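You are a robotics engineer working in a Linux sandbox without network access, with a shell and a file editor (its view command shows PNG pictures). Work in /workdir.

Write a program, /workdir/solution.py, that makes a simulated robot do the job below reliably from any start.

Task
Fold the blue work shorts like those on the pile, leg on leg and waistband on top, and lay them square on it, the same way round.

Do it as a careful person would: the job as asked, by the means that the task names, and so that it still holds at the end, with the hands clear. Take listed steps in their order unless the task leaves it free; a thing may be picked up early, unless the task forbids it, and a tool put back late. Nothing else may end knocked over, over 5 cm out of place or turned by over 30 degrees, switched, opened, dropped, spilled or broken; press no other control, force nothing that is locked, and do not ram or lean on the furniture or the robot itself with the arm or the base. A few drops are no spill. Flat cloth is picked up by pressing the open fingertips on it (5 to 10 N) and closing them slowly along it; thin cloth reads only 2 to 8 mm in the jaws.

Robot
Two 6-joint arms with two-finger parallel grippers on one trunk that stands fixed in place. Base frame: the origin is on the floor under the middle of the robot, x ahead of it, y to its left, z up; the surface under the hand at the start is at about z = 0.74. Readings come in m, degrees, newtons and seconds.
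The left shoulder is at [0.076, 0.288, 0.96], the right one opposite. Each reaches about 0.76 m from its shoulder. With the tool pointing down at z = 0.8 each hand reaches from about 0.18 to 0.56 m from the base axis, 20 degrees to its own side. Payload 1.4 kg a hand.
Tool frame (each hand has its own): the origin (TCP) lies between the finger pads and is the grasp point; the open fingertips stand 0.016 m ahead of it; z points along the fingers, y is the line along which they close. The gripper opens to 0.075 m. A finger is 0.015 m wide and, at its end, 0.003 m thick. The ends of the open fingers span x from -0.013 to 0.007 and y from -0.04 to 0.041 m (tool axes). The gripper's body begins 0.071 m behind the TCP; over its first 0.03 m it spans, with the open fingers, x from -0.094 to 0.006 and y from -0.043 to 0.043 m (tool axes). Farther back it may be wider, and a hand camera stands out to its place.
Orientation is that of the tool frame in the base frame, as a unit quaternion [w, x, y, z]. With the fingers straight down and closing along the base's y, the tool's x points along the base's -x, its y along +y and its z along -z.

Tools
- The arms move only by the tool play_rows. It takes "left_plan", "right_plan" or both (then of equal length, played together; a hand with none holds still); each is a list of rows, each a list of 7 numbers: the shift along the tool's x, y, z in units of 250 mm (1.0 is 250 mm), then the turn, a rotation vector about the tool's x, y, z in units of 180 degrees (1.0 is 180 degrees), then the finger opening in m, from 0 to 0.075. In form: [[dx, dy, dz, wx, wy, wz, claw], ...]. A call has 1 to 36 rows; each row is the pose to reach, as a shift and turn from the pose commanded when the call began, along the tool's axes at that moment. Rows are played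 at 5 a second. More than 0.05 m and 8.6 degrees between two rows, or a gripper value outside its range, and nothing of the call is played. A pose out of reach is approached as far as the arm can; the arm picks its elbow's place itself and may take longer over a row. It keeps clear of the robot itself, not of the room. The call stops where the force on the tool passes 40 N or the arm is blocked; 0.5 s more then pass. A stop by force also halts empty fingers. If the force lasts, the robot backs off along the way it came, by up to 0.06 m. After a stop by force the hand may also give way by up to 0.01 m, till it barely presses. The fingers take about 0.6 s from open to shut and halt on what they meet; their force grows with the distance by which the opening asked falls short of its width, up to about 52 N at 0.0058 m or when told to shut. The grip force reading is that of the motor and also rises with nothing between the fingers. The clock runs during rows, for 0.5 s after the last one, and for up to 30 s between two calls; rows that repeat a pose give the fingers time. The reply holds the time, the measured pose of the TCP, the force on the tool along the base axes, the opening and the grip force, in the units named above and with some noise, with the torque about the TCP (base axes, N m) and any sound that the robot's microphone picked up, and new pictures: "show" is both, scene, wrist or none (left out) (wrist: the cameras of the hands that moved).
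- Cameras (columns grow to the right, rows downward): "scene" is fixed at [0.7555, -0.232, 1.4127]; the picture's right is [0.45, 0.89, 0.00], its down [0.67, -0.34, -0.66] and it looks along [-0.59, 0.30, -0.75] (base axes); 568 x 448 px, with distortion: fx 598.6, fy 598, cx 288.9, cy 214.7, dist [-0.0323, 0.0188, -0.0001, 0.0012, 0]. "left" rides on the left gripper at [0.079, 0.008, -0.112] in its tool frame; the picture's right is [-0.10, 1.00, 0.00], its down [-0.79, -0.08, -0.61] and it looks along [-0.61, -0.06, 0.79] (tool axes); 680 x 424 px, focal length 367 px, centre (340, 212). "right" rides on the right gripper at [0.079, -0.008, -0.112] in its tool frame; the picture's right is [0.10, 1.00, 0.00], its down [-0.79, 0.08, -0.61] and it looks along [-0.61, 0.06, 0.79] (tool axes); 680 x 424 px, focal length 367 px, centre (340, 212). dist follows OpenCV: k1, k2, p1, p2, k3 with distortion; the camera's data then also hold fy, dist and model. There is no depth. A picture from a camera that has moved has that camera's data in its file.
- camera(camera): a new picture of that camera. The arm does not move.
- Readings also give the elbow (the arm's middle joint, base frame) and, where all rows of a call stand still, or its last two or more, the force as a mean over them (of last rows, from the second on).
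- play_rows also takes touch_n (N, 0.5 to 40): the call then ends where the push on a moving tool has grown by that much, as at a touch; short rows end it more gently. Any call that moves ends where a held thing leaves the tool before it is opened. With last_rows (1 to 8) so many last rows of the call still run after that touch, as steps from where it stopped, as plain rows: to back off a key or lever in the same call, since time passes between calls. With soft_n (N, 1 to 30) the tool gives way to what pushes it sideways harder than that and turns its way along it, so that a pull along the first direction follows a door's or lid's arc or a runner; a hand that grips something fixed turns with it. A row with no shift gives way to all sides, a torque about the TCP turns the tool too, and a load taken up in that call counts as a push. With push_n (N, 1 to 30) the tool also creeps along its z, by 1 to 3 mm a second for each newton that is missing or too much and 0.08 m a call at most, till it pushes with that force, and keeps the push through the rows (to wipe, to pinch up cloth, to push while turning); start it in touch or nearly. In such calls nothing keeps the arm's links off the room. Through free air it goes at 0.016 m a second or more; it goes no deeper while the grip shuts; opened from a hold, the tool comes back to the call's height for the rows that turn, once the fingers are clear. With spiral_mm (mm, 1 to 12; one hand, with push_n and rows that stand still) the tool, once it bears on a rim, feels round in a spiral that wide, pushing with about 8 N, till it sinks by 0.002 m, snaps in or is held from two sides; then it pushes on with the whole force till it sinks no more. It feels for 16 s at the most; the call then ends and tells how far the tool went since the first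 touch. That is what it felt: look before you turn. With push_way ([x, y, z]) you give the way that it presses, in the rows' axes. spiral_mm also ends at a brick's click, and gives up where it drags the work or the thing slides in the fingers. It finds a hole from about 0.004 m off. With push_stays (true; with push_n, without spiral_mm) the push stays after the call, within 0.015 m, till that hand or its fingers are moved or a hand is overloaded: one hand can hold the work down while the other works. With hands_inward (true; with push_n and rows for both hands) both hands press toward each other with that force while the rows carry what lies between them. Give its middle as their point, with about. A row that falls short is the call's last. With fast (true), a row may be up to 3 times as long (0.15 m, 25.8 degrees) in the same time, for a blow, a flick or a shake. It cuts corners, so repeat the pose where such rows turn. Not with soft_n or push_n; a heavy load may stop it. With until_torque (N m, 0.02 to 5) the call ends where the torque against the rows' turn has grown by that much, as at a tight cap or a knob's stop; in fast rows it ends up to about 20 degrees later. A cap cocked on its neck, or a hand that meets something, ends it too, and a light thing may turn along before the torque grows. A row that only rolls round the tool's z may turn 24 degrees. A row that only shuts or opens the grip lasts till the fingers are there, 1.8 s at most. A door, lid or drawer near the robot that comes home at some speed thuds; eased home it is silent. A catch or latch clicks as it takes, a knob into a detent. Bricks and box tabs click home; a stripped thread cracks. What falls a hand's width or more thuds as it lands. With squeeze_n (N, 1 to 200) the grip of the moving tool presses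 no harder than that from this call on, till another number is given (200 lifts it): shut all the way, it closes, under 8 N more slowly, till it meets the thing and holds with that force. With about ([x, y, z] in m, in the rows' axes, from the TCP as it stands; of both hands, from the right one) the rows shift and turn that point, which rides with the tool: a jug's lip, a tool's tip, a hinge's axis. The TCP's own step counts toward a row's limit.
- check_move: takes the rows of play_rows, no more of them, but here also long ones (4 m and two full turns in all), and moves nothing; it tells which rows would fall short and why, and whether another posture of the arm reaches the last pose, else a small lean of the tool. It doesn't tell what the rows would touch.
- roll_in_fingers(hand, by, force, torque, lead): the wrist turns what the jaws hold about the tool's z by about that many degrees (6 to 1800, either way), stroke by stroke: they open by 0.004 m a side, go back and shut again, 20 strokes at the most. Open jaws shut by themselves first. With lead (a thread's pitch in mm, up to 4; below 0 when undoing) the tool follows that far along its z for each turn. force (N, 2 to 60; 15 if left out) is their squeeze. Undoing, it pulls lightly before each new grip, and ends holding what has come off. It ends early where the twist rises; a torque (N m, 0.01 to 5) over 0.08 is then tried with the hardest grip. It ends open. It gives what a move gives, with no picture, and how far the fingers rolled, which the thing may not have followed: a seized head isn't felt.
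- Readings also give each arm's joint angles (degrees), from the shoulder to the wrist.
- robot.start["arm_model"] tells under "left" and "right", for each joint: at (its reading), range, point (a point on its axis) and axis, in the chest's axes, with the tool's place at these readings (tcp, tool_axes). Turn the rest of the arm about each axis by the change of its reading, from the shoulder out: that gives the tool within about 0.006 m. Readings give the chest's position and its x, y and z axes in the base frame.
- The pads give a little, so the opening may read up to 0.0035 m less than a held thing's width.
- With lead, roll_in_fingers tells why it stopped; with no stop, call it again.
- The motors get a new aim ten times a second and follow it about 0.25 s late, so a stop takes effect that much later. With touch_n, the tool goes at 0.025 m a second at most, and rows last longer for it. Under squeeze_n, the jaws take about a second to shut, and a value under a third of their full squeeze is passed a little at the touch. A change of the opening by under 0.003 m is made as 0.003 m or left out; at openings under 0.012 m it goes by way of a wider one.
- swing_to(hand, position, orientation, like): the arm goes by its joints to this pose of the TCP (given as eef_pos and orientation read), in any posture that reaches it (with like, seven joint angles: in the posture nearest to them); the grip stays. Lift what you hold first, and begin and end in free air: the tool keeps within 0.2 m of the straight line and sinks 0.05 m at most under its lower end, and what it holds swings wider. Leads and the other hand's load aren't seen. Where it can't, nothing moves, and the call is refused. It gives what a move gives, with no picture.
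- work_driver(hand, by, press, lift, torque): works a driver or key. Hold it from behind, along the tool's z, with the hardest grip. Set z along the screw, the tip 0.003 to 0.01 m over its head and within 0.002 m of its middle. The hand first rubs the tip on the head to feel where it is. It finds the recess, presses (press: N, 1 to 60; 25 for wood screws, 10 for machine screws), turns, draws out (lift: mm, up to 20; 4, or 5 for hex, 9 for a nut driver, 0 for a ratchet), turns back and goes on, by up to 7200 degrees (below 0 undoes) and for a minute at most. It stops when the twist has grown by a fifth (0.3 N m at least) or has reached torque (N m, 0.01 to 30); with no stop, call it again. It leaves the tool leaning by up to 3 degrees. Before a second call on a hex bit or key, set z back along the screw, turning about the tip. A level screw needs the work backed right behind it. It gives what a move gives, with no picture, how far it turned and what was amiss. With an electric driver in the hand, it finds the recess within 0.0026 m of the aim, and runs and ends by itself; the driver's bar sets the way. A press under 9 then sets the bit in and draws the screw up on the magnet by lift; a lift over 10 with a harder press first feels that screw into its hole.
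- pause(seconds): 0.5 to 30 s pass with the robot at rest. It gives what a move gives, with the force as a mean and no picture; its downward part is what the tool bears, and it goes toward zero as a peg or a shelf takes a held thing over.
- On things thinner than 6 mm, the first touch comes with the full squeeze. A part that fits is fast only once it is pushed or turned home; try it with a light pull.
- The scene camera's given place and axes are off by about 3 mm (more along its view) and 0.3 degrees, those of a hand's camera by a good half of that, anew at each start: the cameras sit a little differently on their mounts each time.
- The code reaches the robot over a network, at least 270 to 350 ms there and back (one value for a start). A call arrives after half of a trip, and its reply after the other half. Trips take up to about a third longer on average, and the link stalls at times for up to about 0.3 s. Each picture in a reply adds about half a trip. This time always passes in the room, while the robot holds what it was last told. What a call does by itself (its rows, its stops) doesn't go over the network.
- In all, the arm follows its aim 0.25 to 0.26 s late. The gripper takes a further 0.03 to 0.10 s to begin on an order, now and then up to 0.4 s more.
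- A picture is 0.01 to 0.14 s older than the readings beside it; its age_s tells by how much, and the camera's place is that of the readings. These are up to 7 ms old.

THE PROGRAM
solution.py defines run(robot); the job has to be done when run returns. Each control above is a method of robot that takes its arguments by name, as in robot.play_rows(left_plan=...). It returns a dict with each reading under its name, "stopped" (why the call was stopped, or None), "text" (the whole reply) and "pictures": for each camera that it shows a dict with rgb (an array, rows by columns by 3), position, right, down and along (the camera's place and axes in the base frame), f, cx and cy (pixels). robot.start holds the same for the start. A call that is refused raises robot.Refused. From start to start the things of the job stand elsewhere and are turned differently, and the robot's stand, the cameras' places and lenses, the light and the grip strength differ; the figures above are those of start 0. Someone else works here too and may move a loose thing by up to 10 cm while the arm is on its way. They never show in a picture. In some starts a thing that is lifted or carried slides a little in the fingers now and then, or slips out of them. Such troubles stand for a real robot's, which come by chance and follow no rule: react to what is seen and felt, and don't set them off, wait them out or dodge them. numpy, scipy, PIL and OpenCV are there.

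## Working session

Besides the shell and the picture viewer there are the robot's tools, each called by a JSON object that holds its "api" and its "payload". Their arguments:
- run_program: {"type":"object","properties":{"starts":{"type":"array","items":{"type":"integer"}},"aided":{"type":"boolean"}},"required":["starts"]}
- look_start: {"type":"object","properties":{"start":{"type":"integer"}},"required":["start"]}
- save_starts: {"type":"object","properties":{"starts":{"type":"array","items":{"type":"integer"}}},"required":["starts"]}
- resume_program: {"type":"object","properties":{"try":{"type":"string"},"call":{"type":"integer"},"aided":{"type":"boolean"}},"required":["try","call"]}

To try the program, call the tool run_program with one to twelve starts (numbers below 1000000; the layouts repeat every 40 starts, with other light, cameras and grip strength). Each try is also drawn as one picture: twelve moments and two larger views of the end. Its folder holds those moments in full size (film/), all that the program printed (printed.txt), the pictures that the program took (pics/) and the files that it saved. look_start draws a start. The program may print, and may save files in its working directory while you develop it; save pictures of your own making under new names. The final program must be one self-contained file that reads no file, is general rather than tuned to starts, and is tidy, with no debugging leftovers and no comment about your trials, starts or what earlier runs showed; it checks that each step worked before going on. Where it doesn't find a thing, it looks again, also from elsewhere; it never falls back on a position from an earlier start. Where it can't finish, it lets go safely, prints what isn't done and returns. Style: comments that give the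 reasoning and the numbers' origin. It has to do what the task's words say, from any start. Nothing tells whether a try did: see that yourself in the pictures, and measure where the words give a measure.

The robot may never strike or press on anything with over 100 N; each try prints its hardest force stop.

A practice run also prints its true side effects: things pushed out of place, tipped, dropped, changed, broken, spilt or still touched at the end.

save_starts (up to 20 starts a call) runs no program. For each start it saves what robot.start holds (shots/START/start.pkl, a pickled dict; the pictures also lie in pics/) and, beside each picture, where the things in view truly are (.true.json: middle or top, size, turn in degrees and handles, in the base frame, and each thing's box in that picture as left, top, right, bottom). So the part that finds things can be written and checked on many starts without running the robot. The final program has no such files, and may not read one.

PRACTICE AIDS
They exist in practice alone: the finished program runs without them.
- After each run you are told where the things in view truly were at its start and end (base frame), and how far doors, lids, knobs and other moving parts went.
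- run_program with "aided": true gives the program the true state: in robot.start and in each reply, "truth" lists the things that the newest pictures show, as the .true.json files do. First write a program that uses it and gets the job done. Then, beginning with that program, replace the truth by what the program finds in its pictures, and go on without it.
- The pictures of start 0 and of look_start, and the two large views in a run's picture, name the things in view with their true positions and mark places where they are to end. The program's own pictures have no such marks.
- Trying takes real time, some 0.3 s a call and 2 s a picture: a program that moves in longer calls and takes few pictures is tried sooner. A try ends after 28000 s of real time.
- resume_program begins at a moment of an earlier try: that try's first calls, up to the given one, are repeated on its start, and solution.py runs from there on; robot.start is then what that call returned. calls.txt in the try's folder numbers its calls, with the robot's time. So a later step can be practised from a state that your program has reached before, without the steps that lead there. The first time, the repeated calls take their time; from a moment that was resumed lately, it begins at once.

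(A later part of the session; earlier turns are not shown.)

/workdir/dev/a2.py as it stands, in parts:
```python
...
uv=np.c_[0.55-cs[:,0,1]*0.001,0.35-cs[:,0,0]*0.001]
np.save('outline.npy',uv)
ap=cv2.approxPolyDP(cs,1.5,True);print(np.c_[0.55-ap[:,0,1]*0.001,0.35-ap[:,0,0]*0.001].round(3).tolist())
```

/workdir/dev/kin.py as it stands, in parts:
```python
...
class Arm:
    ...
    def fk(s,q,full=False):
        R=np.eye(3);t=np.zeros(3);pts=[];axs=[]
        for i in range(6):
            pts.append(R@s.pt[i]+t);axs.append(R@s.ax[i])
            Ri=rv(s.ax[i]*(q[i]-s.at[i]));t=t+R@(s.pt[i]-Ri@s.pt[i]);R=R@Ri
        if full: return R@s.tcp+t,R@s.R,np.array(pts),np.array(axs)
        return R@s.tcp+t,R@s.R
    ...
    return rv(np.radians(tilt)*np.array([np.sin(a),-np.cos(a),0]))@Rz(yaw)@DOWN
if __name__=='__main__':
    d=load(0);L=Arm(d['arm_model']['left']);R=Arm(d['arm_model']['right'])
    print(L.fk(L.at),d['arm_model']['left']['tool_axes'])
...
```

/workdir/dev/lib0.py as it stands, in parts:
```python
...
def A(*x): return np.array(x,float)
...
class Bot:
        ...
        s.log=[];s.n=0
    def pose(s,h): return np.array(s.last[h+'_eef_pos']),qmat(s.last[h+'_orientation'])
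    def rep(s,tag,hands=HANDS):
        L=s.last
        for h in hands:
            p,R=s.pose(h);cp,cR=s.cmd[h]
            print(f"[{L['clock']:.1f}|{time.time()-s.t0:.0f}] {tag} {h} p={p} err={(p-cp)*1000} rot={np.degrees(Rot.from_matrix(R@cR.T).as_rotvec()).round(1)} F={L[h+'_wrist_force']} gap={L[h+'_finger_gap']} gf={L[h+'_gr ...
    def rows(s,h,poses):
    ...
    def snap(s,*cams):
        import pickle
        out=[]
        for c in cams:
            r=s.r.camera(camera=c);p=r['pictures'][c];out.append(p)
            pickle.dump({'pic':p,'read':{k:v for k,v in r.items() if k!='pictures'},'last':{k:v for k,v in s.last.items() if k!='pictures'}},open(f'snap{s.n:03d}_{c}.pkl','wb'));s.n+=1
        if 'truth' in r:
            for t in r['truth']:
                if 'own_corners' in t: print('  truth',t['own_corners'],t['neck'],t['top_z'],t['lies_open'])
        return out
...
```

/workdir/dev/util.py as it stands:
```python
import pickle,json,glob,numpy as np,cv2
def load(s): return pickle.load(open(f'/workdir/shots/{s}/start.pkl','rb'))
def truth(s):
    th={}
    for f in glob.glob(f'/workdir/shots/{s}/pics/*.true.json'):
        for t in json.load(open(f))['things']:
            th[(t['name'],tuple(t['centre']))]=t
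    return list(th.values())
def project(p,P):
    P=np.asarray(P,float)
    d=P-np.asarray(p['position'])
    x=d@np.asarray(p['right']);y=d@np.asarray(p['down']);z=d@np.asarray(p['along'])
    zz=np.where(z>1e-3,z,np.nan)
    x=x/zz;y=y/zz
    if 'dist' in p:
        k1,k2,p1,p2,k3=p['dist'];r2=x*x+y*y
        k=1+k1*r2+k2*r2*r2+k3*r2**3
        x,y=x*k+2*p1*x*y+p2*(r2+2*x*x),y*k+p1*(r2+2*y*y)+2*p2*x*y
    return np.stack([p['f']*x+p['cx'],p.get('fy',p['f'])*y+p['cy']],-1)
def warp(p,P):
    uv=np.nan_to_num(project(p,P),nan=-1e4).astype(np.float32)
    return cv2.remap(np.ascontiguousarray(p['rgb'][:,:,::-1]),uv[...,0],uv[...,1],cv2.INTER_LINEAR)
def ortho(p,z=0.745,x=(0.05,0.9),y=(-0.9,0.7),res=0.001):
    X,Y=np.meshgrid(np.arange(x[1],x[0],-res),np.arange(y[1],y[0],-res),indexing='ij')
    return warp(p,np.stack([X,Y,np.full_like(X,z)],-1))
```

View /workdir/pics/m.jpg

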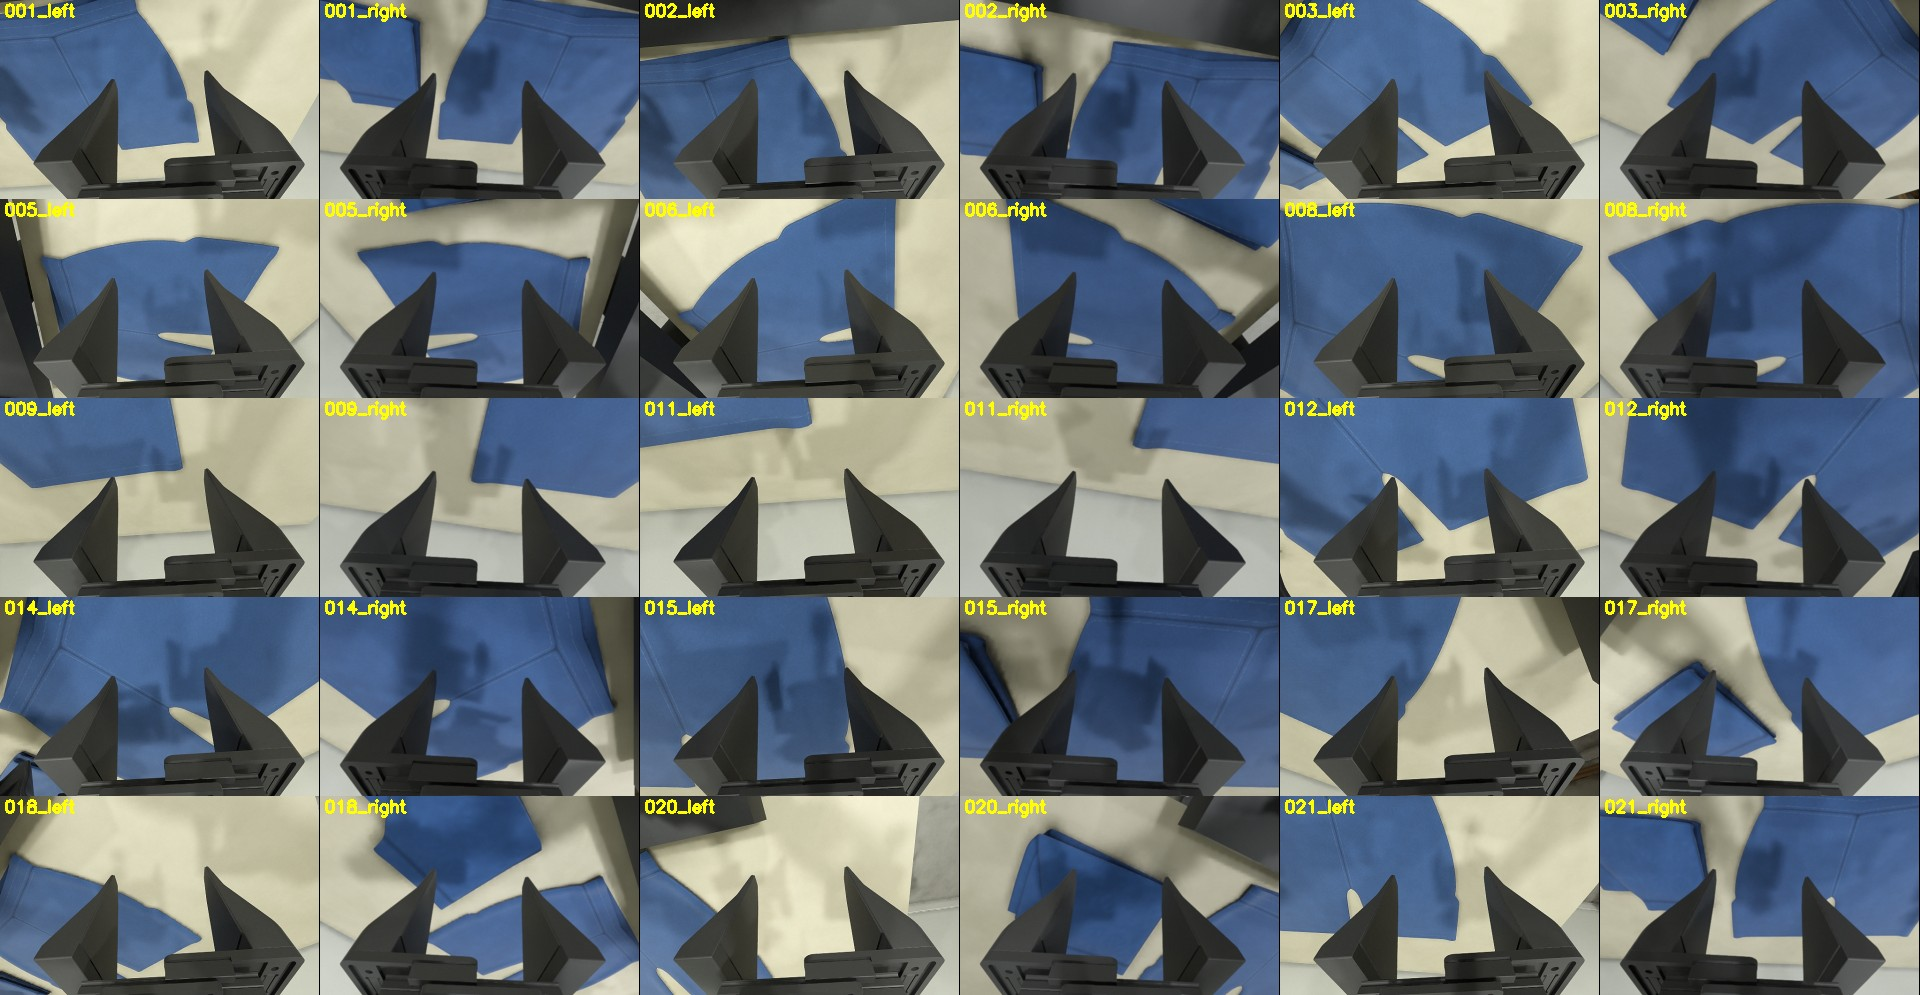

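```bash
cd /workdir/dev; cat > a4.py <<'EOF'
from util import *
from kin import Arm
import sys
from scipy.optimize import least_squares
from scipy.spatial.transform import Rotation as Rot
from scipy.spatial import cKDTree
from scipy.ndimage import gaussian_filter1d
np.set_printoptions(precision=2,suppress=True,linewidth=200)
uv=gaussian_filter1d(np.load('outline.npy'),3,axis=0,mode='wrap')
tg=np.roll(uv,-2,0)-np.roll(uv,2,0);tg/=np.linalg.norm(tg,axis=1)[:,None];nrm=np.c_[tg[:,1],-tg[:,0]]
if np.mean(np.sum(nrm*(uv-uv.mean(0)),1))<0: nrm=-nrm
tree=cKDTree(uv)
def edgepts(rgb):
    im=cv2.GaussianBlur(rgb.astype(np.float32),(0,0),0.8)
    t=(im[...,2]-im[...,0])/(im[...,2]+im[...,0]+8)
    blue=t>0.13;tab=(t<-0.02)&(im.sum(-1)>220)
    e=blue&(cv2.erode(blue.astype(np.uint8),np.ones((3,3)))==0)&(cv2.dilate(tab.astype(np.uint8),np.ones((5,5)))>0)
    return np.argwhere(e)[:,::-1].astype(float)
def qmat(q): return Rot.from_quat([q[1],q[2],q[3],q[0]]).as_matrix()
def views(run,h):
    D=pickle.load(open(f'../runs/{run}/cal.pkl','rb'));arm=Arm(D[0]['arm_model'][h])
    t=[t for t in D[0]['truth'] if 'own_corners' in t][0]
    c=np.array(t['own_corners'])[:,:2];o=(c[2]+c[3])/2;v=c[2]-c[3];v/=np.linalg.norm(v);u=np.array([v[1],-v[0]])
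    V=[]
    for r in D:
        p=r['pictures'][h];E=edgepts(p['rgb'])[::4]
        R=np.array([p['right'],p['down'],p['along']]).T
        q=np.radians(np.array(r[h+'_joint angles']))[arm.idx]
        _,_,pts,axs=arm.fk(q,True)
        V.append(dict(rays=np.c_[(E[:,0]-p['cx'])/p['f'],(E[:,1]-p['cy'])/p['f'],np.ones(len(E))]@R.T,pos=p['position'],tcp=np.array(r[h+'_eef_pos']),R=qmat(r[h+'_orientation']),pts=pts,axs=axs,q=q))
    return V,o,np.array([u,v])
def dist(v,w,t,o,M,z=0.744):
    Q=Rot.from_rotvec(w).as_matrix();pos=v['tcp']+Q@(v['pos']-v['tcp'])+t
    r=v['rays']@Q.T;s=((z-pos[2])/r[:,2]);P=((pos+r*s[:,None])[:,:2]-o)@M.T
    d,i=tree.query(P);e=np.sum((P-uv[i])*nrm[i],1)
    return np.where(d>0.04,0.04,e)
def model(v,x):
    w=v['axs'].T@x[:6]+v['R']@x[6:9];t=np.cross(v['axs'],v['tcp']-v['pts']).T@x[:6]+v['R']@x[9:12]
    return w,t
if __name__=='__main__':
  for run in ('005_start9','005_start6','005_start4','005_start0'):
    for h in ('left','right'):
        V,o,M=views(run,h)
        def res(x): return np.r_[np.concatenate([dist(v,*model(v,x),o,M) for v in V]),x[:6]*0.1,x[6:9]*1.0,x[9:]*3]
        x=np.zeros(12)
        for sc in (0.02,0.005,0.002): x=least_squares(res,x,loss='cauchy',f_scale=sc,max_nfev=15).x
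        print(run,h,'dq',np.degrees(x[:6]),'mount',np.degrees(x[6:9]),x[9:]*1000)
        print('   med',np.array([np.median(np.abs(d[np.abs(d)<0.02])) for d in [dist(v,*model(v,x),o,M) for v in V]])*1000)
        if run=='005_start9':
          for v in V:
            w,t=model(v,x)
            f=lambda y: np.r_[dist(v,w+y[:3],t+y[3:],o,M),y[:3]*0.05,y[3:]*0.2]
            y=least_squares(f,np.zeros(6),loss='cauchy',f_scale=0.002).x;d=f(y)
            print('     ',v['tcp'],'w',np.degrees(w),'t',t*1000,'extra',np.degrees(y[:3]),y[3:]*1000,round(np.median(np.abs(d[np.abs(d)<0.02]))*1000,1))
EOF
time python3 a4.py
```

```text
005_start9 left dq [-0.41  2.32 -2.16  1.79  0.04  0.25] mount [-0.3   0.04  0.  ] [-7.69  1.32 -4.35]
   med [0.87 2.17 1.7  1.67 2.38 2.08 1.41 4.99 0.42 2.83 4.31 0.52 6.23 2.57 6.68 1.06]
      [0.35 0.18 0.95] w [0.99 1.87 0.66] t [10.34  2.64  1.79] extra [0.05 0.64 0.16] [ 3.28 -0.83  1.98] 0.8
      [0.22 0.22 1.03] w [1.06 1.84 0.66] t [10.56  1.45  7.  ] extra [-0.15 -0.99 -0.31] [ -2.3    3.36 -10.71] 0.7
      [0.2  0.2  0.98] w [1.18 1.81 0.56] t [12.07  1.02  5.14] extra [-0.16 -2.71  0.06] [ -9.33   2.29 -18.79] 0.4
      [0.35 0.25 0.98] w [0.75 1.78 0.66] t [ 9.78 -1.16  2.58] extra [-0.38 -1.66 -0.44] [-9.38 -0.71 -7.12] 0.9
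      [0.4  0.32 0.98] w [0.31 1.68 0.66] t [ 5.57 -4.41  0.95] extra [-0.28  0.12 -0.98] [ 4.19  1.26 -4.85] 1.1
      [0.5  0.3  0.93] w [0.23 1.63 0.66] t [ 0.16 -4.55 -2.92] extra [ 0.88 -0.67 -0.51] [ 0.32 -2.21  3.7 ] 0.8
      [0.45 0.22 0.9 ] w [0.9  1.54 0.57] t [ 5.19 -3.73 -3.82] extra [ 0.14 -0.51 -0.38] [1.12 1.05 1.14] 0.8
      [0.55 0.3  0.88] w [0.27 1.99 0.74] t [ 5.07  4.65 -3.16] extra [0.38 0.36 0.89] [ -4.98 -13.68   5.74] 0.5
      [0.62 0.32 0.84] w [0.1  1.99 0.8 ] t [ 2.9   5.15 -4.31] extra [-0.55  0.54  0.42] [  5.46 -10.97  -5.62] 0.4
      [0.45 0.12 0.9 ] w [1.14 1.69 0.66] t [ 7.75  1.81 -3.04] extra [-0.02  0.51  0.23] [ 5.09 -2.61  1.11] 0.9
      [0.35 0.11 0.91] w [1.38 1.4  0.66] t [ 8.54 -3.1   0.02] extra [-0.07 -0.38 -0.02] [-0.66  8.53 -2.68] 0.7
      [0.28 0.17 0.84] w [1.12 1.88 0.66] t [9.84 3.92 2.43] extra [-1.25  0.94 -0.55] [2.19 2.62 0.86] 0.3
      [0.3  0.22 0.91] w [0.54 2.18 0.66] t [6.52 8.29 3.79] extra [-0.58 -0.89 -0.74] [-0.48 -2.9  -6.21] 0.5
      [0.32 0.46 0.96] w [-0.5   1.65  0.66] t [ 7.81 -0.7   2.44] extra [-0.2  -1.46 -0.2 ] [-5.96 -6.6  -6.81] 0.9
      [0.21 0.48 0.94] w [-0.84  1.56  0.6 ] t [9.12 3.01 3.41] extra [ 2.35 -4.54  2.18] [-28.23 -19.66   1.35] 1.1
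      [0.25 0.2  1.02] w [1.   1.94 0.66] t [10.29  3.56  5.88] extra [-0.59  0.28 -0.41] [ 5.86  5.57 -1.9 ] 0.9
005_start9 right dq [ 1.54  1.11 -0.96 -1.04  2.13 -3.78] mount [-0.3  -0.87  0.  ] [ 0.85 -0.65 -1.8 ]
   med [1.96 1.02 1.44 1.34 1.18 1.62 0.86 2.45 1.77 1.71 1.88 0.97 0.61 1.52 3.38 1.43]
      [ 0.3  -0.15  0.98] w [-1.17 -2.66  5.32] t [ 5.9   1.37 -1.08] extra [-1.18  0.43 -0.28] [-4.75  7.02  7.35] 0.6
      [ 0.22 -0.22  1.03] w [-1.37 -2.49  5.31] t [ 7.55 -1.74  0.84] extra [0.4  0.37 0.25] [ 3.36 -2.92 -0.07] 0.9
      [ 0.2  -0.2   0.98] w [-0.29 -2.51  5.62] t [ 6.97 -1.98 -1.26] extra [ 0.21 -0.02 -0.44] [ 2.42 -1.13  1.7 ] 0.6
      [ 0.35 -0.25  0.98] w [-1.16 -1.97  5.32] t [ 9.51  0.23 -0.3 ] extra [ 0.79 -1.23 -0.01] [-6.83 -1.57 -7.53] 0.9
      [ 0.4  -0.32  0.98] w [-1.16 -1.04  5.32] t [12.55  1.44  0.82] extra [-1.11 -1.03  0.17] [-7.33  6.48  0.22] 0.9
      [ 0.5  -0.3   0.93] w [-1.22 -0.66  5.32] t [12.08  6.13 -0.3 ] extra [-0.12 -1.81  0.21] [-8.85  1.1  -1.16] 0.7
      [ 0.45 -0.22  0.9 ] w [-0.27 -0.9   5.54] t [ 9.47  5.26 -1.86] extra [ 0.15 -0.48  0.05] [-0.42 -1.03 -2.81] 0.6
      [ 0.55 -0.3   0.88] w [-2.7  -1.77  4.75] t [ 5.86  3.44 -2.68] extra [ 0.75 -0.12 -0.18] [-6.32  0.79  1.7 ] 0.4
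      [ 0.62 -0.32  0.84] w [-3.51 -1.71  3.89] t [ 5.27  5.07 -2.28] extra [ 0.76  0.35 -0.48] [ 2.34  1.81 -3.69] 0.5
      [ 0.45 -0.12  0.9 ] w [-0.98 -2.4   5.32] t [ 4.6   4.16 -3.53] extra [-0.27  1.31 -1.07] [6.96 1.3  1.72] 1.1
      [ 0.33 -0.11  0.92] w [-0.28 -2.3   5.33] t [ 7.46  4.54 -1.18] extra [-0.21  0.37 -0.01] [ 3.5  -0.63  0.55] 0.5
      [ 0.27 -0.18  0.85] w [-1.31 -2.61  5.35] t [ 5.67  0.19 -1.12] extra [-0.03  0.05 -0.1 ] [-2.07 -0.03 -0.02] 0.2
      [ 0.29 -0.22  0.91] w [-2.34 -2.07  5.35] t [ 4.36 -0.11 -0.65] extra [ 1.17 -0.14  0.34] [-1.51 -3.06 -0.6 ] 0.5
      [ 0.33 -0.46  0.97] w [-1.51 -0.44  5.32] t [11.59 -5.03  1.31] extra [ 0.24 -1.35 -0.36] [-9.07  4.81 -6.85] 0.8
      [ 0.23 -0.49  0.95] w [-1.1  -0.11  5.46] t [ 8.92 -9.2   1.65] extra [-0.28 -3.66 -2.52] [-26.42  15.4  -14.89] 0.7
      [ 0.23 -0.22  1.02] w [-1.52 -2.5   5.31] t [ 6.91 -1.57  0.55] extra [ 1.13 -0.51  0.12] [  4.83  -8.43 -12.14] 0.4
005_start6 left dq [-0.9   3.71 -3.92  4.95 -0.33 -3.67] mount [-0.71  0.16 -0.  ] [-11.25   1.05  -8.06]
   med [ 0.99  1.74  1.86  1.96  2.83  1.63  3.03 12.45  0.62  4.1   3.63  0.71 12.8   1.73  7.01  2.39]
005_start6 right dq [ 0.41  0.91 -0.52 -1.3  -0.22 -1.31] mount [-0.1  -0.91  0.  ] [ 1.48 -1.03 -3.52]
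   med [2.13 0.87 1.65 1.47 1.97 1.66 0.86 3.31 2.28 1.74 2.51 2.07 0.65 2.49 7.7  1.23]
005_start4 left dq [-0.37  2.76 -2.51  2.2  -0.01 -1.8 ] mount [-0.32  0.19  0.01] [-6.93 -0.29 -9.45]
   med [1.02 1.14 1.83 1.46 2.25 1.82 1.9  9.97 0.22 2.72 5.7  0.91 8.04 2.3  8.84 1.72]
005_start4 right dq [ 0.61  0.9  -0.27 -0.89  0.38 -1.79] mount [ 0.04 -0.4  -0.  ] [-0.9  -2.2  -8.22]
   med [1.84 1.2  2.   1.68 1.73 1.02 1.04 3.   1.01 1.56 2.34 1.7  1.41 2.19 5.53 1.9 ]
005_start0 left dq [ 1.17  1.98 -0.4   1.11  2.04  0.26] mount [-0.57  0.27  0.  ] [ -6.29  -0.15 -12.35]
   med [1.68 2.46 1.88 1.5  0.91 1.12 3.5  3.01 0.7  2.62 6.32 1.54 2.21 3.87 1.41 2.31]
005_start0 right dq [-0.1   1.22 -1.01  0.22 -0.62 -0.91] mount [ 0.09 -0.29 -0.01] [ 1.47  0.01 -7.35]
   med [0.95 1.76 3.23 1.79 1.39 2.05 2.16 3.72 5.96 2.42 4.51 1.15 1.35 2.71 6.76 2.63]
real	0m14.451s
user	0m23.431s
sys	0m0.479s
```

```bash
cd /workdir/dev; cat > a5.py <<'EOF'
from util import *
from kin import Arm
from scipy.optimize import least_squares
from scipy.spatial.transform import Rotation as Rot
from scipy.spatial import cKDTree
from scipy.ndimage import gaussian_filter1d, map_coordinates
import scipy.sparse as sp, scipy.sparse.linalg as spl
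np.set_printoptions(precision=2,suppress=True,linewidth=200)
def edgepts(rgb):
    im=cv2.GaussianBlur(rgb.astype(np.float32),(0,0),0.8)
    t=(im[...,2]-im[...,0])/(im[...,2]+im[...,0]+8)
    blue=(t>0.13).astype(np.uint8)
    e=np.argwhere((blue>0)&(cv2.erode(blue,np.ones((3,3)))==0)).astype(float)
    s=cv2.GaussianBlur(blue.astype(np.float32),(0,0),2);gy,gx=np.gradient(s)
    ii=e.astype(int);n=-np.c_[gy[ii[:,0],ii[:,1]],gx[ii[:,0],ii[:,1]]];n/=np.linalg.norm(n,axis=1)[:,None]+1e-9
    k=np.arange(-5,5.1,0.5);S=e[:,None]+k[None,:,None]*n[:,None]
    g=lambda a: map_coordinates(a,[S[...,0],S[...,1]],order=1,mode='nearest')
    T=g(t);Rr=g(im[...,0]);D=g(im[...,0]-0.8*im[...,2])
    ok=(T[:,0]>0.15)&(T[:,-1]<-0.0)&(Rr[:,-1]>80)&(Rr[:,-1]>1.6*Rr[:,0])
    mid=(D[:,2]+D[:,-3])/2;j=np.argmax(D>mid[:,None],1).clip(1);a=np.arange(len(j))
    f=k[j-1]+0.5*(mid-D[a,j-1])/(D[a,j]-D[a,j-1]+1e-9)
    ok&=np.abs(f)<3
    return (e+f[:,None]*n)[ok][:,::-1]
def qmat(q): return Rot.from_quat([q[1],q[2],q[3],q[0]]).as_matrix()
def rays(p,E):
    xy=np.c_[(E[:,0]-p['cx'])/p['f'],(E[:,1]-p['cy'])/p.get('fy',p['f'])]
    if 'dist' in p: xy=cv2.undistortPoints(xy[:,None],np.eye(3),p['dist'])[:,0]
    return np.c_[xy,np.ones(len(E))]@np.array([p['right'],p['down'],p['along']])
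def fr(t):
    c=np.array(t['own_corners'])[:,:2];o=(c[2]+c[3])/2;v=c[2]-c[3];v/=np.linalg.norm(v);return o,np.array([[v[1],-v[0]],v])
if __name__=='__main__':
  V=[]
  for s in range(40):
    if s==18: continue
    p=load(s)['pictures']['scene'];o,M=fr([t for t in truth(s) if 'own_corners' in t][0])
    V.append(dict(rays=rays(p,edgepts(p['rgb'])[::4]),pos=p['position'],tcp=p['position'],o=o,M=M,sig=np.r_[[0.004]*3,[0.003]*3],x=np.zeros(6),kind='scene',f=598))
  for run in ('005_start9','005_start6','005_start4','005_start0'):
    D=pickle.load(open(f'../runs/{run}/cal.pkl','rb'));o,M=fr([t for t in D[0]['truth'] if 'own_corners' in t][0])
    for h in ('left','right'):
      arm=Arm(D[0]['arm_model'][h])
      for k,r in enumerate(D):
        p=r['pictures'][h];q=np.radians(np.array(r[h+'_joint angles']))[arm.idx];_,_,pts,axs=arm.fk(q,True)
        V.append(dict(rays=rays(p,edgepts(p['rgb'])[::4]),pos=p['position'],tcp=np.array(r[h+'_eef_pos']),R=qmat(r[h+'_orientation']),pts=pts,axs=axs,q=q,o=o,M=M,sig=np.r_[[0.05]*3,[0.01]*3],x=np.zeros(6),kind=(run,h),k=k,f=367))
  uv=gaussian_filter1d(np.load('outline.npy'),2,axis=0,mode='wrap');zz=np.full(len(uv),0.744)
  NK=len(uv)//10
  for it in range(16):
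    sc=[0.02,0.02,0.01,0.01,0.005,0.003][it] if it<6 else 0.0012
    tg=np.roll(uv,-2,0)-np.roll(uv,2,0);tg/=np.linalg.norm(tg,axis=1)[:,None];nrm=np.c_[tg[:,1],-tg[:,0]];tree=cKDTree(uv)
    n=6*len(V)+2*NK;H=np.zeros((n,n));g=np.zeros(n);meds=[]
    for a,v in enumerate(V):
        Q=Rot.from_rotvec(v['x'][:3]).as_matrix();pos=v['tcp']+Q@(v['pos']-v['tcp'])+v['x'][3:];r=v['rays']@Q.T
        z=0.744
        for _ in range(2):
            P=pos+r*((z-pos[2])/r[:,2])[:,None];U=(P[:,:2]-v['o'])@v['M'].T;d,i=tree.query(U);z=zz[i]
        e=np.sum((U-uv[i])*nrm[i],1);N=nrm[i]@v['M'];N=np.c_[N,-np.sum(N*r[:,:2],1)/r[:,2]]
        s=np.linalg.norm(P-pos,axis=1)/v['f']*np.linalg.norm(N,axis=1)+0.0005
        w=1/(1+(d/(sc+s))**2)**2/s**2/4
        J=np.zeros((len(e),n));J[:,6*a:6*a+3]=np.cross(P-v['tcp']-v['x'][3:],N);J[:,6*a+3:6*a+6]=N
        kk=i*NK/len(uv);k0=kk.astype(int);f=kk-k0;ar=np.arange(len(e))
        if it>=6:
          for kx,ff in((k0,1-f),((k0+1)%NK,f)):
            J[ar,6*len(V)+kx]-=ff;J[ar,6*len(V)+NK+kx]-=ff*N[:,2]
        J=sp.csr_matrix(J);H+=(J.T@sp.diags(w)@J).toarray();g+=J.T@(w*e)
        sl=slice(6*a,6*a+6);H[sl,sl]+=np.diag(1/v['sig']**2);g[sl]+=v['x']/v['sig']**2
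        v['med']=np.median(np.abs(e[d<0.02])) if (d<0.02).any() else 1;v['H']=H[sl,sl].copy()
    ix=np.arange(6*len(V),n);H[ix,ix]+=1/0.001**2
    zk=zz[(np.arange(NK)*len(uv)/NK).astype(int)];g[-NK:]+=(zk-0.744)/0.003**2
    dx=-np.linalg.solve(H,g)
    for a,v in enumerate(V): v['x']=v['x']+dx[6*a:6*a+6]
    ip=lambda y: np.interp(np.arange(len(uv))*NK/len(uv),np.arange(NK+1),np.r_[y,y[0]])
    uv=gaussian_filter1d(uv+nrm*ip(dx[-2*NK:-NK])[:,None],0.6,axis=0,mode='wrap');zz=zz+ip(dx[-NK:])
    print(it,np.median([v['med'] for v in V if v['kind']=='scene'])*1000,np.median([v['med'] for v in V if v['kind']!='scene'])*1000)
  np.save('outline2.npy',np.c_[uv,zz]);pickle.dump(V,open('views.pkl','wb'))
  print('scene mean',np.mean([v['x'] for v in V if v['kind']=='scene'],0)*1000,np.std([v['x'] for v in V if v['kind']=='scene'],0)*1000)
  ap=cv2.approxPolyDP((uv*1000).astype(np.float32),1.2,True)[:,0]/1000
  print(np.c_[ap,zz[cKDTree(uv).query(ap)[1]]].round(3).tolist())
EOF
time python3 a5.py | tail -4
cat > a6.py <<'EOF'
import pickle,numpy as np
np.set_printoptions(precision=2,suppress=True,linewidth=200)
V=[v for v in pickle.load(open('views.pkl','rb')) if v['kind']!='scene']
kinds=sorted({v['kind'] for v in V})
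def tau(v):
    P=v['pts'];cm=[(P[1]+P[2])/2,(P[2]+P[3])/2,(P[3]+P[4])/2,P[5],(P[5]+v['tcp'])/2];m=[1.4,1.0,0.45,0.4,0.7]
    t=np.zeros(6)
    for j in range(1,6):
        for b in range(j-1,5): t[j]+=np.cross(cm[b]-P[j],[0,0,-9.81*m[b]])@v['axs'][j]
    return t
for mode in ('off','sag','sag+sign','sag+dir','all'):
    n=12*len(kinds)+18;H=np.zeros((n,n));g=np.zeros(n);As=[]
    for i,v in enumerate(V):
        J=np.vstack([v['axs'].T,np.cross(v['axs'],v['tcp']-v['pts']).T]);A=np.zeros((6,n));k=kinds.index(v['kind'])*12
        A[:,k:k+6]=J;A[:3,k+6:k+9]=v['R'];A[3:,k+6:k+9]=np.cross(v['R'].T,v['tcp']-v['pos']).T;A[3:,k+9:k+12]=v['R']
        t=tau(v)
        if mode!='off': A[:,-18:-12]=J*t
        if mode in('sag+sign','all'): A[:,-12:-6]=J*np.tanh(t/0.1)
        if mode in('sag+dir','all') and v['k']>0: A[:,-6:]=J*np.tanh((v['q']-V[i-1]['q'])/0.02)
        Hd=v['H']-np.diag(1/v['sig']**2);W=np.linalg.inv(np.linalg.inv(Hd+np.eye(6)*1e-3)+np.diag([0.003**2]*3+[0.001**2]*3))
        H+=A.T@W@A;g+=A.T@W@v['x'];As.append((A,W))
    sig=np.r_[np.tile([0.03]*6+[0.003]*3+[0.002]*3,len(kinds)),[0.02]*18]
    x=np.linalg.solve(H+np.diag(1/sig**2),g)
    chi=np.array([(v['x']-A@x)@W@(v['x']-A@x) for v,(A,W) in zip(V,As)])
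    print(mode,'chi med',np.median(chi).round(1),'mean',chi.mean().round(1),np.degrees(x[-18:]).reshape(3,6).tolist().__repr__()[:0],np.degrees(x[-18:]))
    if mode in('sag','all'):
        for k,kk in enumerate(kinds): print('   ',kk,np.degrees(x[12*k:12*k+9]),x[12*k+9:12*k+12]*1000)
        print(chi.reshape(8,-1).mean(0))
EOF
python3 a6.py
```

```text
14 0.21308318495883724 0.10855036644979535
15 0.2101202262469565 0.10648009580262276
scene mean [ 0.63 -0.34 -0.19 -0.23  0.31 -0.12] [2.62 2.51 1.72 1.72 2.42 2.29]
[[0.48, 0.311, 0.747], [0.474, 0.313, 0.747], [0.315, 0.298, 0.744], [0.305, 0.294, 0.744], [0.294, 0.286, 0.743], [0.287, 0.282, 0.744], [0.261, 0.281, 0.744], [0.227, 0.274, 0.744], [0.186, 0.263, 0.745], [0.157, 0.253, 0.745], [0.095, 0.225, 0.745], [0.044, 0.197, 0.745], [0.035, 0.195, 0.745], [0.007, 0.196, 0.746], [0.003, 0.194, 0.747], [0.001, 0.183, 0.746], [0.003, 0.148, 0.743], [0.002, -0.181, 0.749], [-0.003, -0.19, 0.748], [-0.002, -0.194, 0.748], [0.01, -0.197, 0.75], [0.044, -0.201, 0.746], [0.067, -0.215, 0.745], [0.107, -0.236, 0.745], [0.179, -0.266, 0.745], [0.234, -0.281, 0.744], [0.268, -0.287, 0.744], [0.287, -0.287, 0.744], [0.312, -0.303, 0.743], [0.471, -0.318, 0.746], [0.48, -0.315, 0.747], [0.482, -0.308, 0.747], [0.48, -0.277, 0.744], [0.48, -0.056, 0.745], [0.478, -0.039, 0.743], [0.474, -0.036, 0.743], [0.319, -0.02, 0.743], [0.301, -0.013, 0.742], [0.295, -0.008, 0.742], [0.292, -0.002, 0.742], [0.297, 0.005, 0.742], [0.317, 0.014, 0.742], [0.46, 0.03, 0.742], [0.468, 0.029, 0.743], [0.474, 0.031, 0.744], [0.478, 0.037, 0.744], [0.481, 0.046, 0.744], [0.481, 0.268, 0.744], [0.483, 0.298, 0.747]]
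off chi med 7.6 mean 14.4  [0. 0. 0. 0. 0. 0. 0. 0. 0. 0. 0. 0. 0. 0. 0. 0. 0. 0.]
sag chi med 6.5 mean 13.8  [ 0.   -0.   -0.02  0.75  1.94 -0.05  0.    0.    0.    0.    0.    0.    0.    0.    0.    0.    0.    0.  ]
    ('005_start0', 'left') [ 0.87  1.52 -1.78  2.28  1.96 -0.46 -0.42  0.21 -0.  ] [-2.79  0.29  0.78]
    ('005_start0', 'right') [-0.08  0.22 -0.   -0.36 -0.39 -0.87  0.1  -0.22 -0.03] [ 1.68  0.86 -0.69]
    ('005_start4', 'left') [ 0.19  0.89 -1.09  1.59  0.31 -1.04 -0.15  0.15  0.02] [-2.04 -1.09 -1.7 ]
    ('005_start4', 'right') [ 0.32 -0.33  0.56 -1.06  0.34 -1.8   0.04  0.01 -0.02] [-0.59 -0.07 -3.59]
    ('005_start6', 'left') [ 0.08  1.44 -1.61  3.4   0.3  -2.37 -0.3   0.55  0.03] [-6.6  -0.05 -3.32]
    ('005_start6', 'right') [ 0.13 -0.28  0.55 -1.72 -0.31 -1.25  0.06 -0.32 -0.04] [ 2.12  1.76 -0.56]
    ('005_start9', 'left') [ 0.17  0.67 -0.64  1.02  0.39  0.99 -0.26  0.05 -0.  ] [-3.65 -0.71  1.6 ]
    ('005_start9', 'right') [ 1.05 -0.03  0.21 -1.59  1.82 -3.61 -0.12 -0.19 -0.06] [ 1.    1.64 -0.09]
[ 3.66  8.24  5.32  3.29  3.8   8.26 23.62  6.88  6.24 10.37 28.11  6.06 13.09 48.25 42.11  2.96]
sag+sign chi med 5.8 mean 13.6  [ 0.   -0.    0.01  1.11  0.21 -0.05  0.    0.39 -0.46 -0.18  0.3  -0.48  0.    0.    0.    0.    0.    0.  ]
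sag+dir chi med 3.8 mean 10.4  [ 0.   -0.    0.14  0.51  2.23 -0.    0.    0.    0.    0.    0.    0.   -0.27 -0.09  0.02 -0.02  0.06 -0.09]
all chi med 3.5 mean 10.3  [ 0.   -0.    0.18  0.83  1.84 -0.01  0.    0.38 -1.01 -0.17  0.03 -0.09 -0.27 -0.09  0.01 -0.03  0.06 -0.1 ]
    ('005_start0', 'left') [ 0.79  1.13 -1.66  2.2   1.99 -0.59 -0.33  0.19 -0.01] [-3.72  0.52  0.75]
    ('005_start0', 'right') [-0.14 -0.23  0.25 -0.54 -0.35 -0.96  0.01 -0.27 -0.02] [ 1.23  0.71 -0.92]
    ('005_start4', 'left') [ 0.11  0.48 -0.92  1.47  0.36 -1.15 -0.05  0.15  0.02] [-2.89 -0.94 -1.99]
    ('005_start4', 'right') [ 0.25 -0.75  0.79 -1.24  0.39 -1.9  -0.05 -0.02 -0.01] [-1.38 -0.28 -3.88]
    ('005_start6', 'left') [ 0.02  1.07 -1.43  3.25  0.35 -2.46 -0.21  0.53  0.02] [-7.3   0.15 -3.77]
    ('005_start6', 'right') [ 0.05 -0.68  0.75 -1.89 -0.26 -1.36 -0.04 -0.34 -0.04] [ 1.39  1.57 -0.91]
    ('005_start9', 'left') [ 0.09  0.28 -0.48  0.89  0.42  0.86 -0.18  0.05 -0.  ] [-4.43 -0.6   1.24]
    ('005_start9', 'right') [ 0.97 -0.44  0.43 -1.77  1.87 -3.72 -0.22 -0.22 -0.06] [ 0.23  1.45 -0.4 ]
[ 2.66  6.34  2.53  3.32  3.08  6.76 14.31  4.07  3.42  5.35 16.8   6.72 11.34 39.86 35.54  3.34]
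real	0m42.441s
user	0m42.009s
sys	0m0.582s
```

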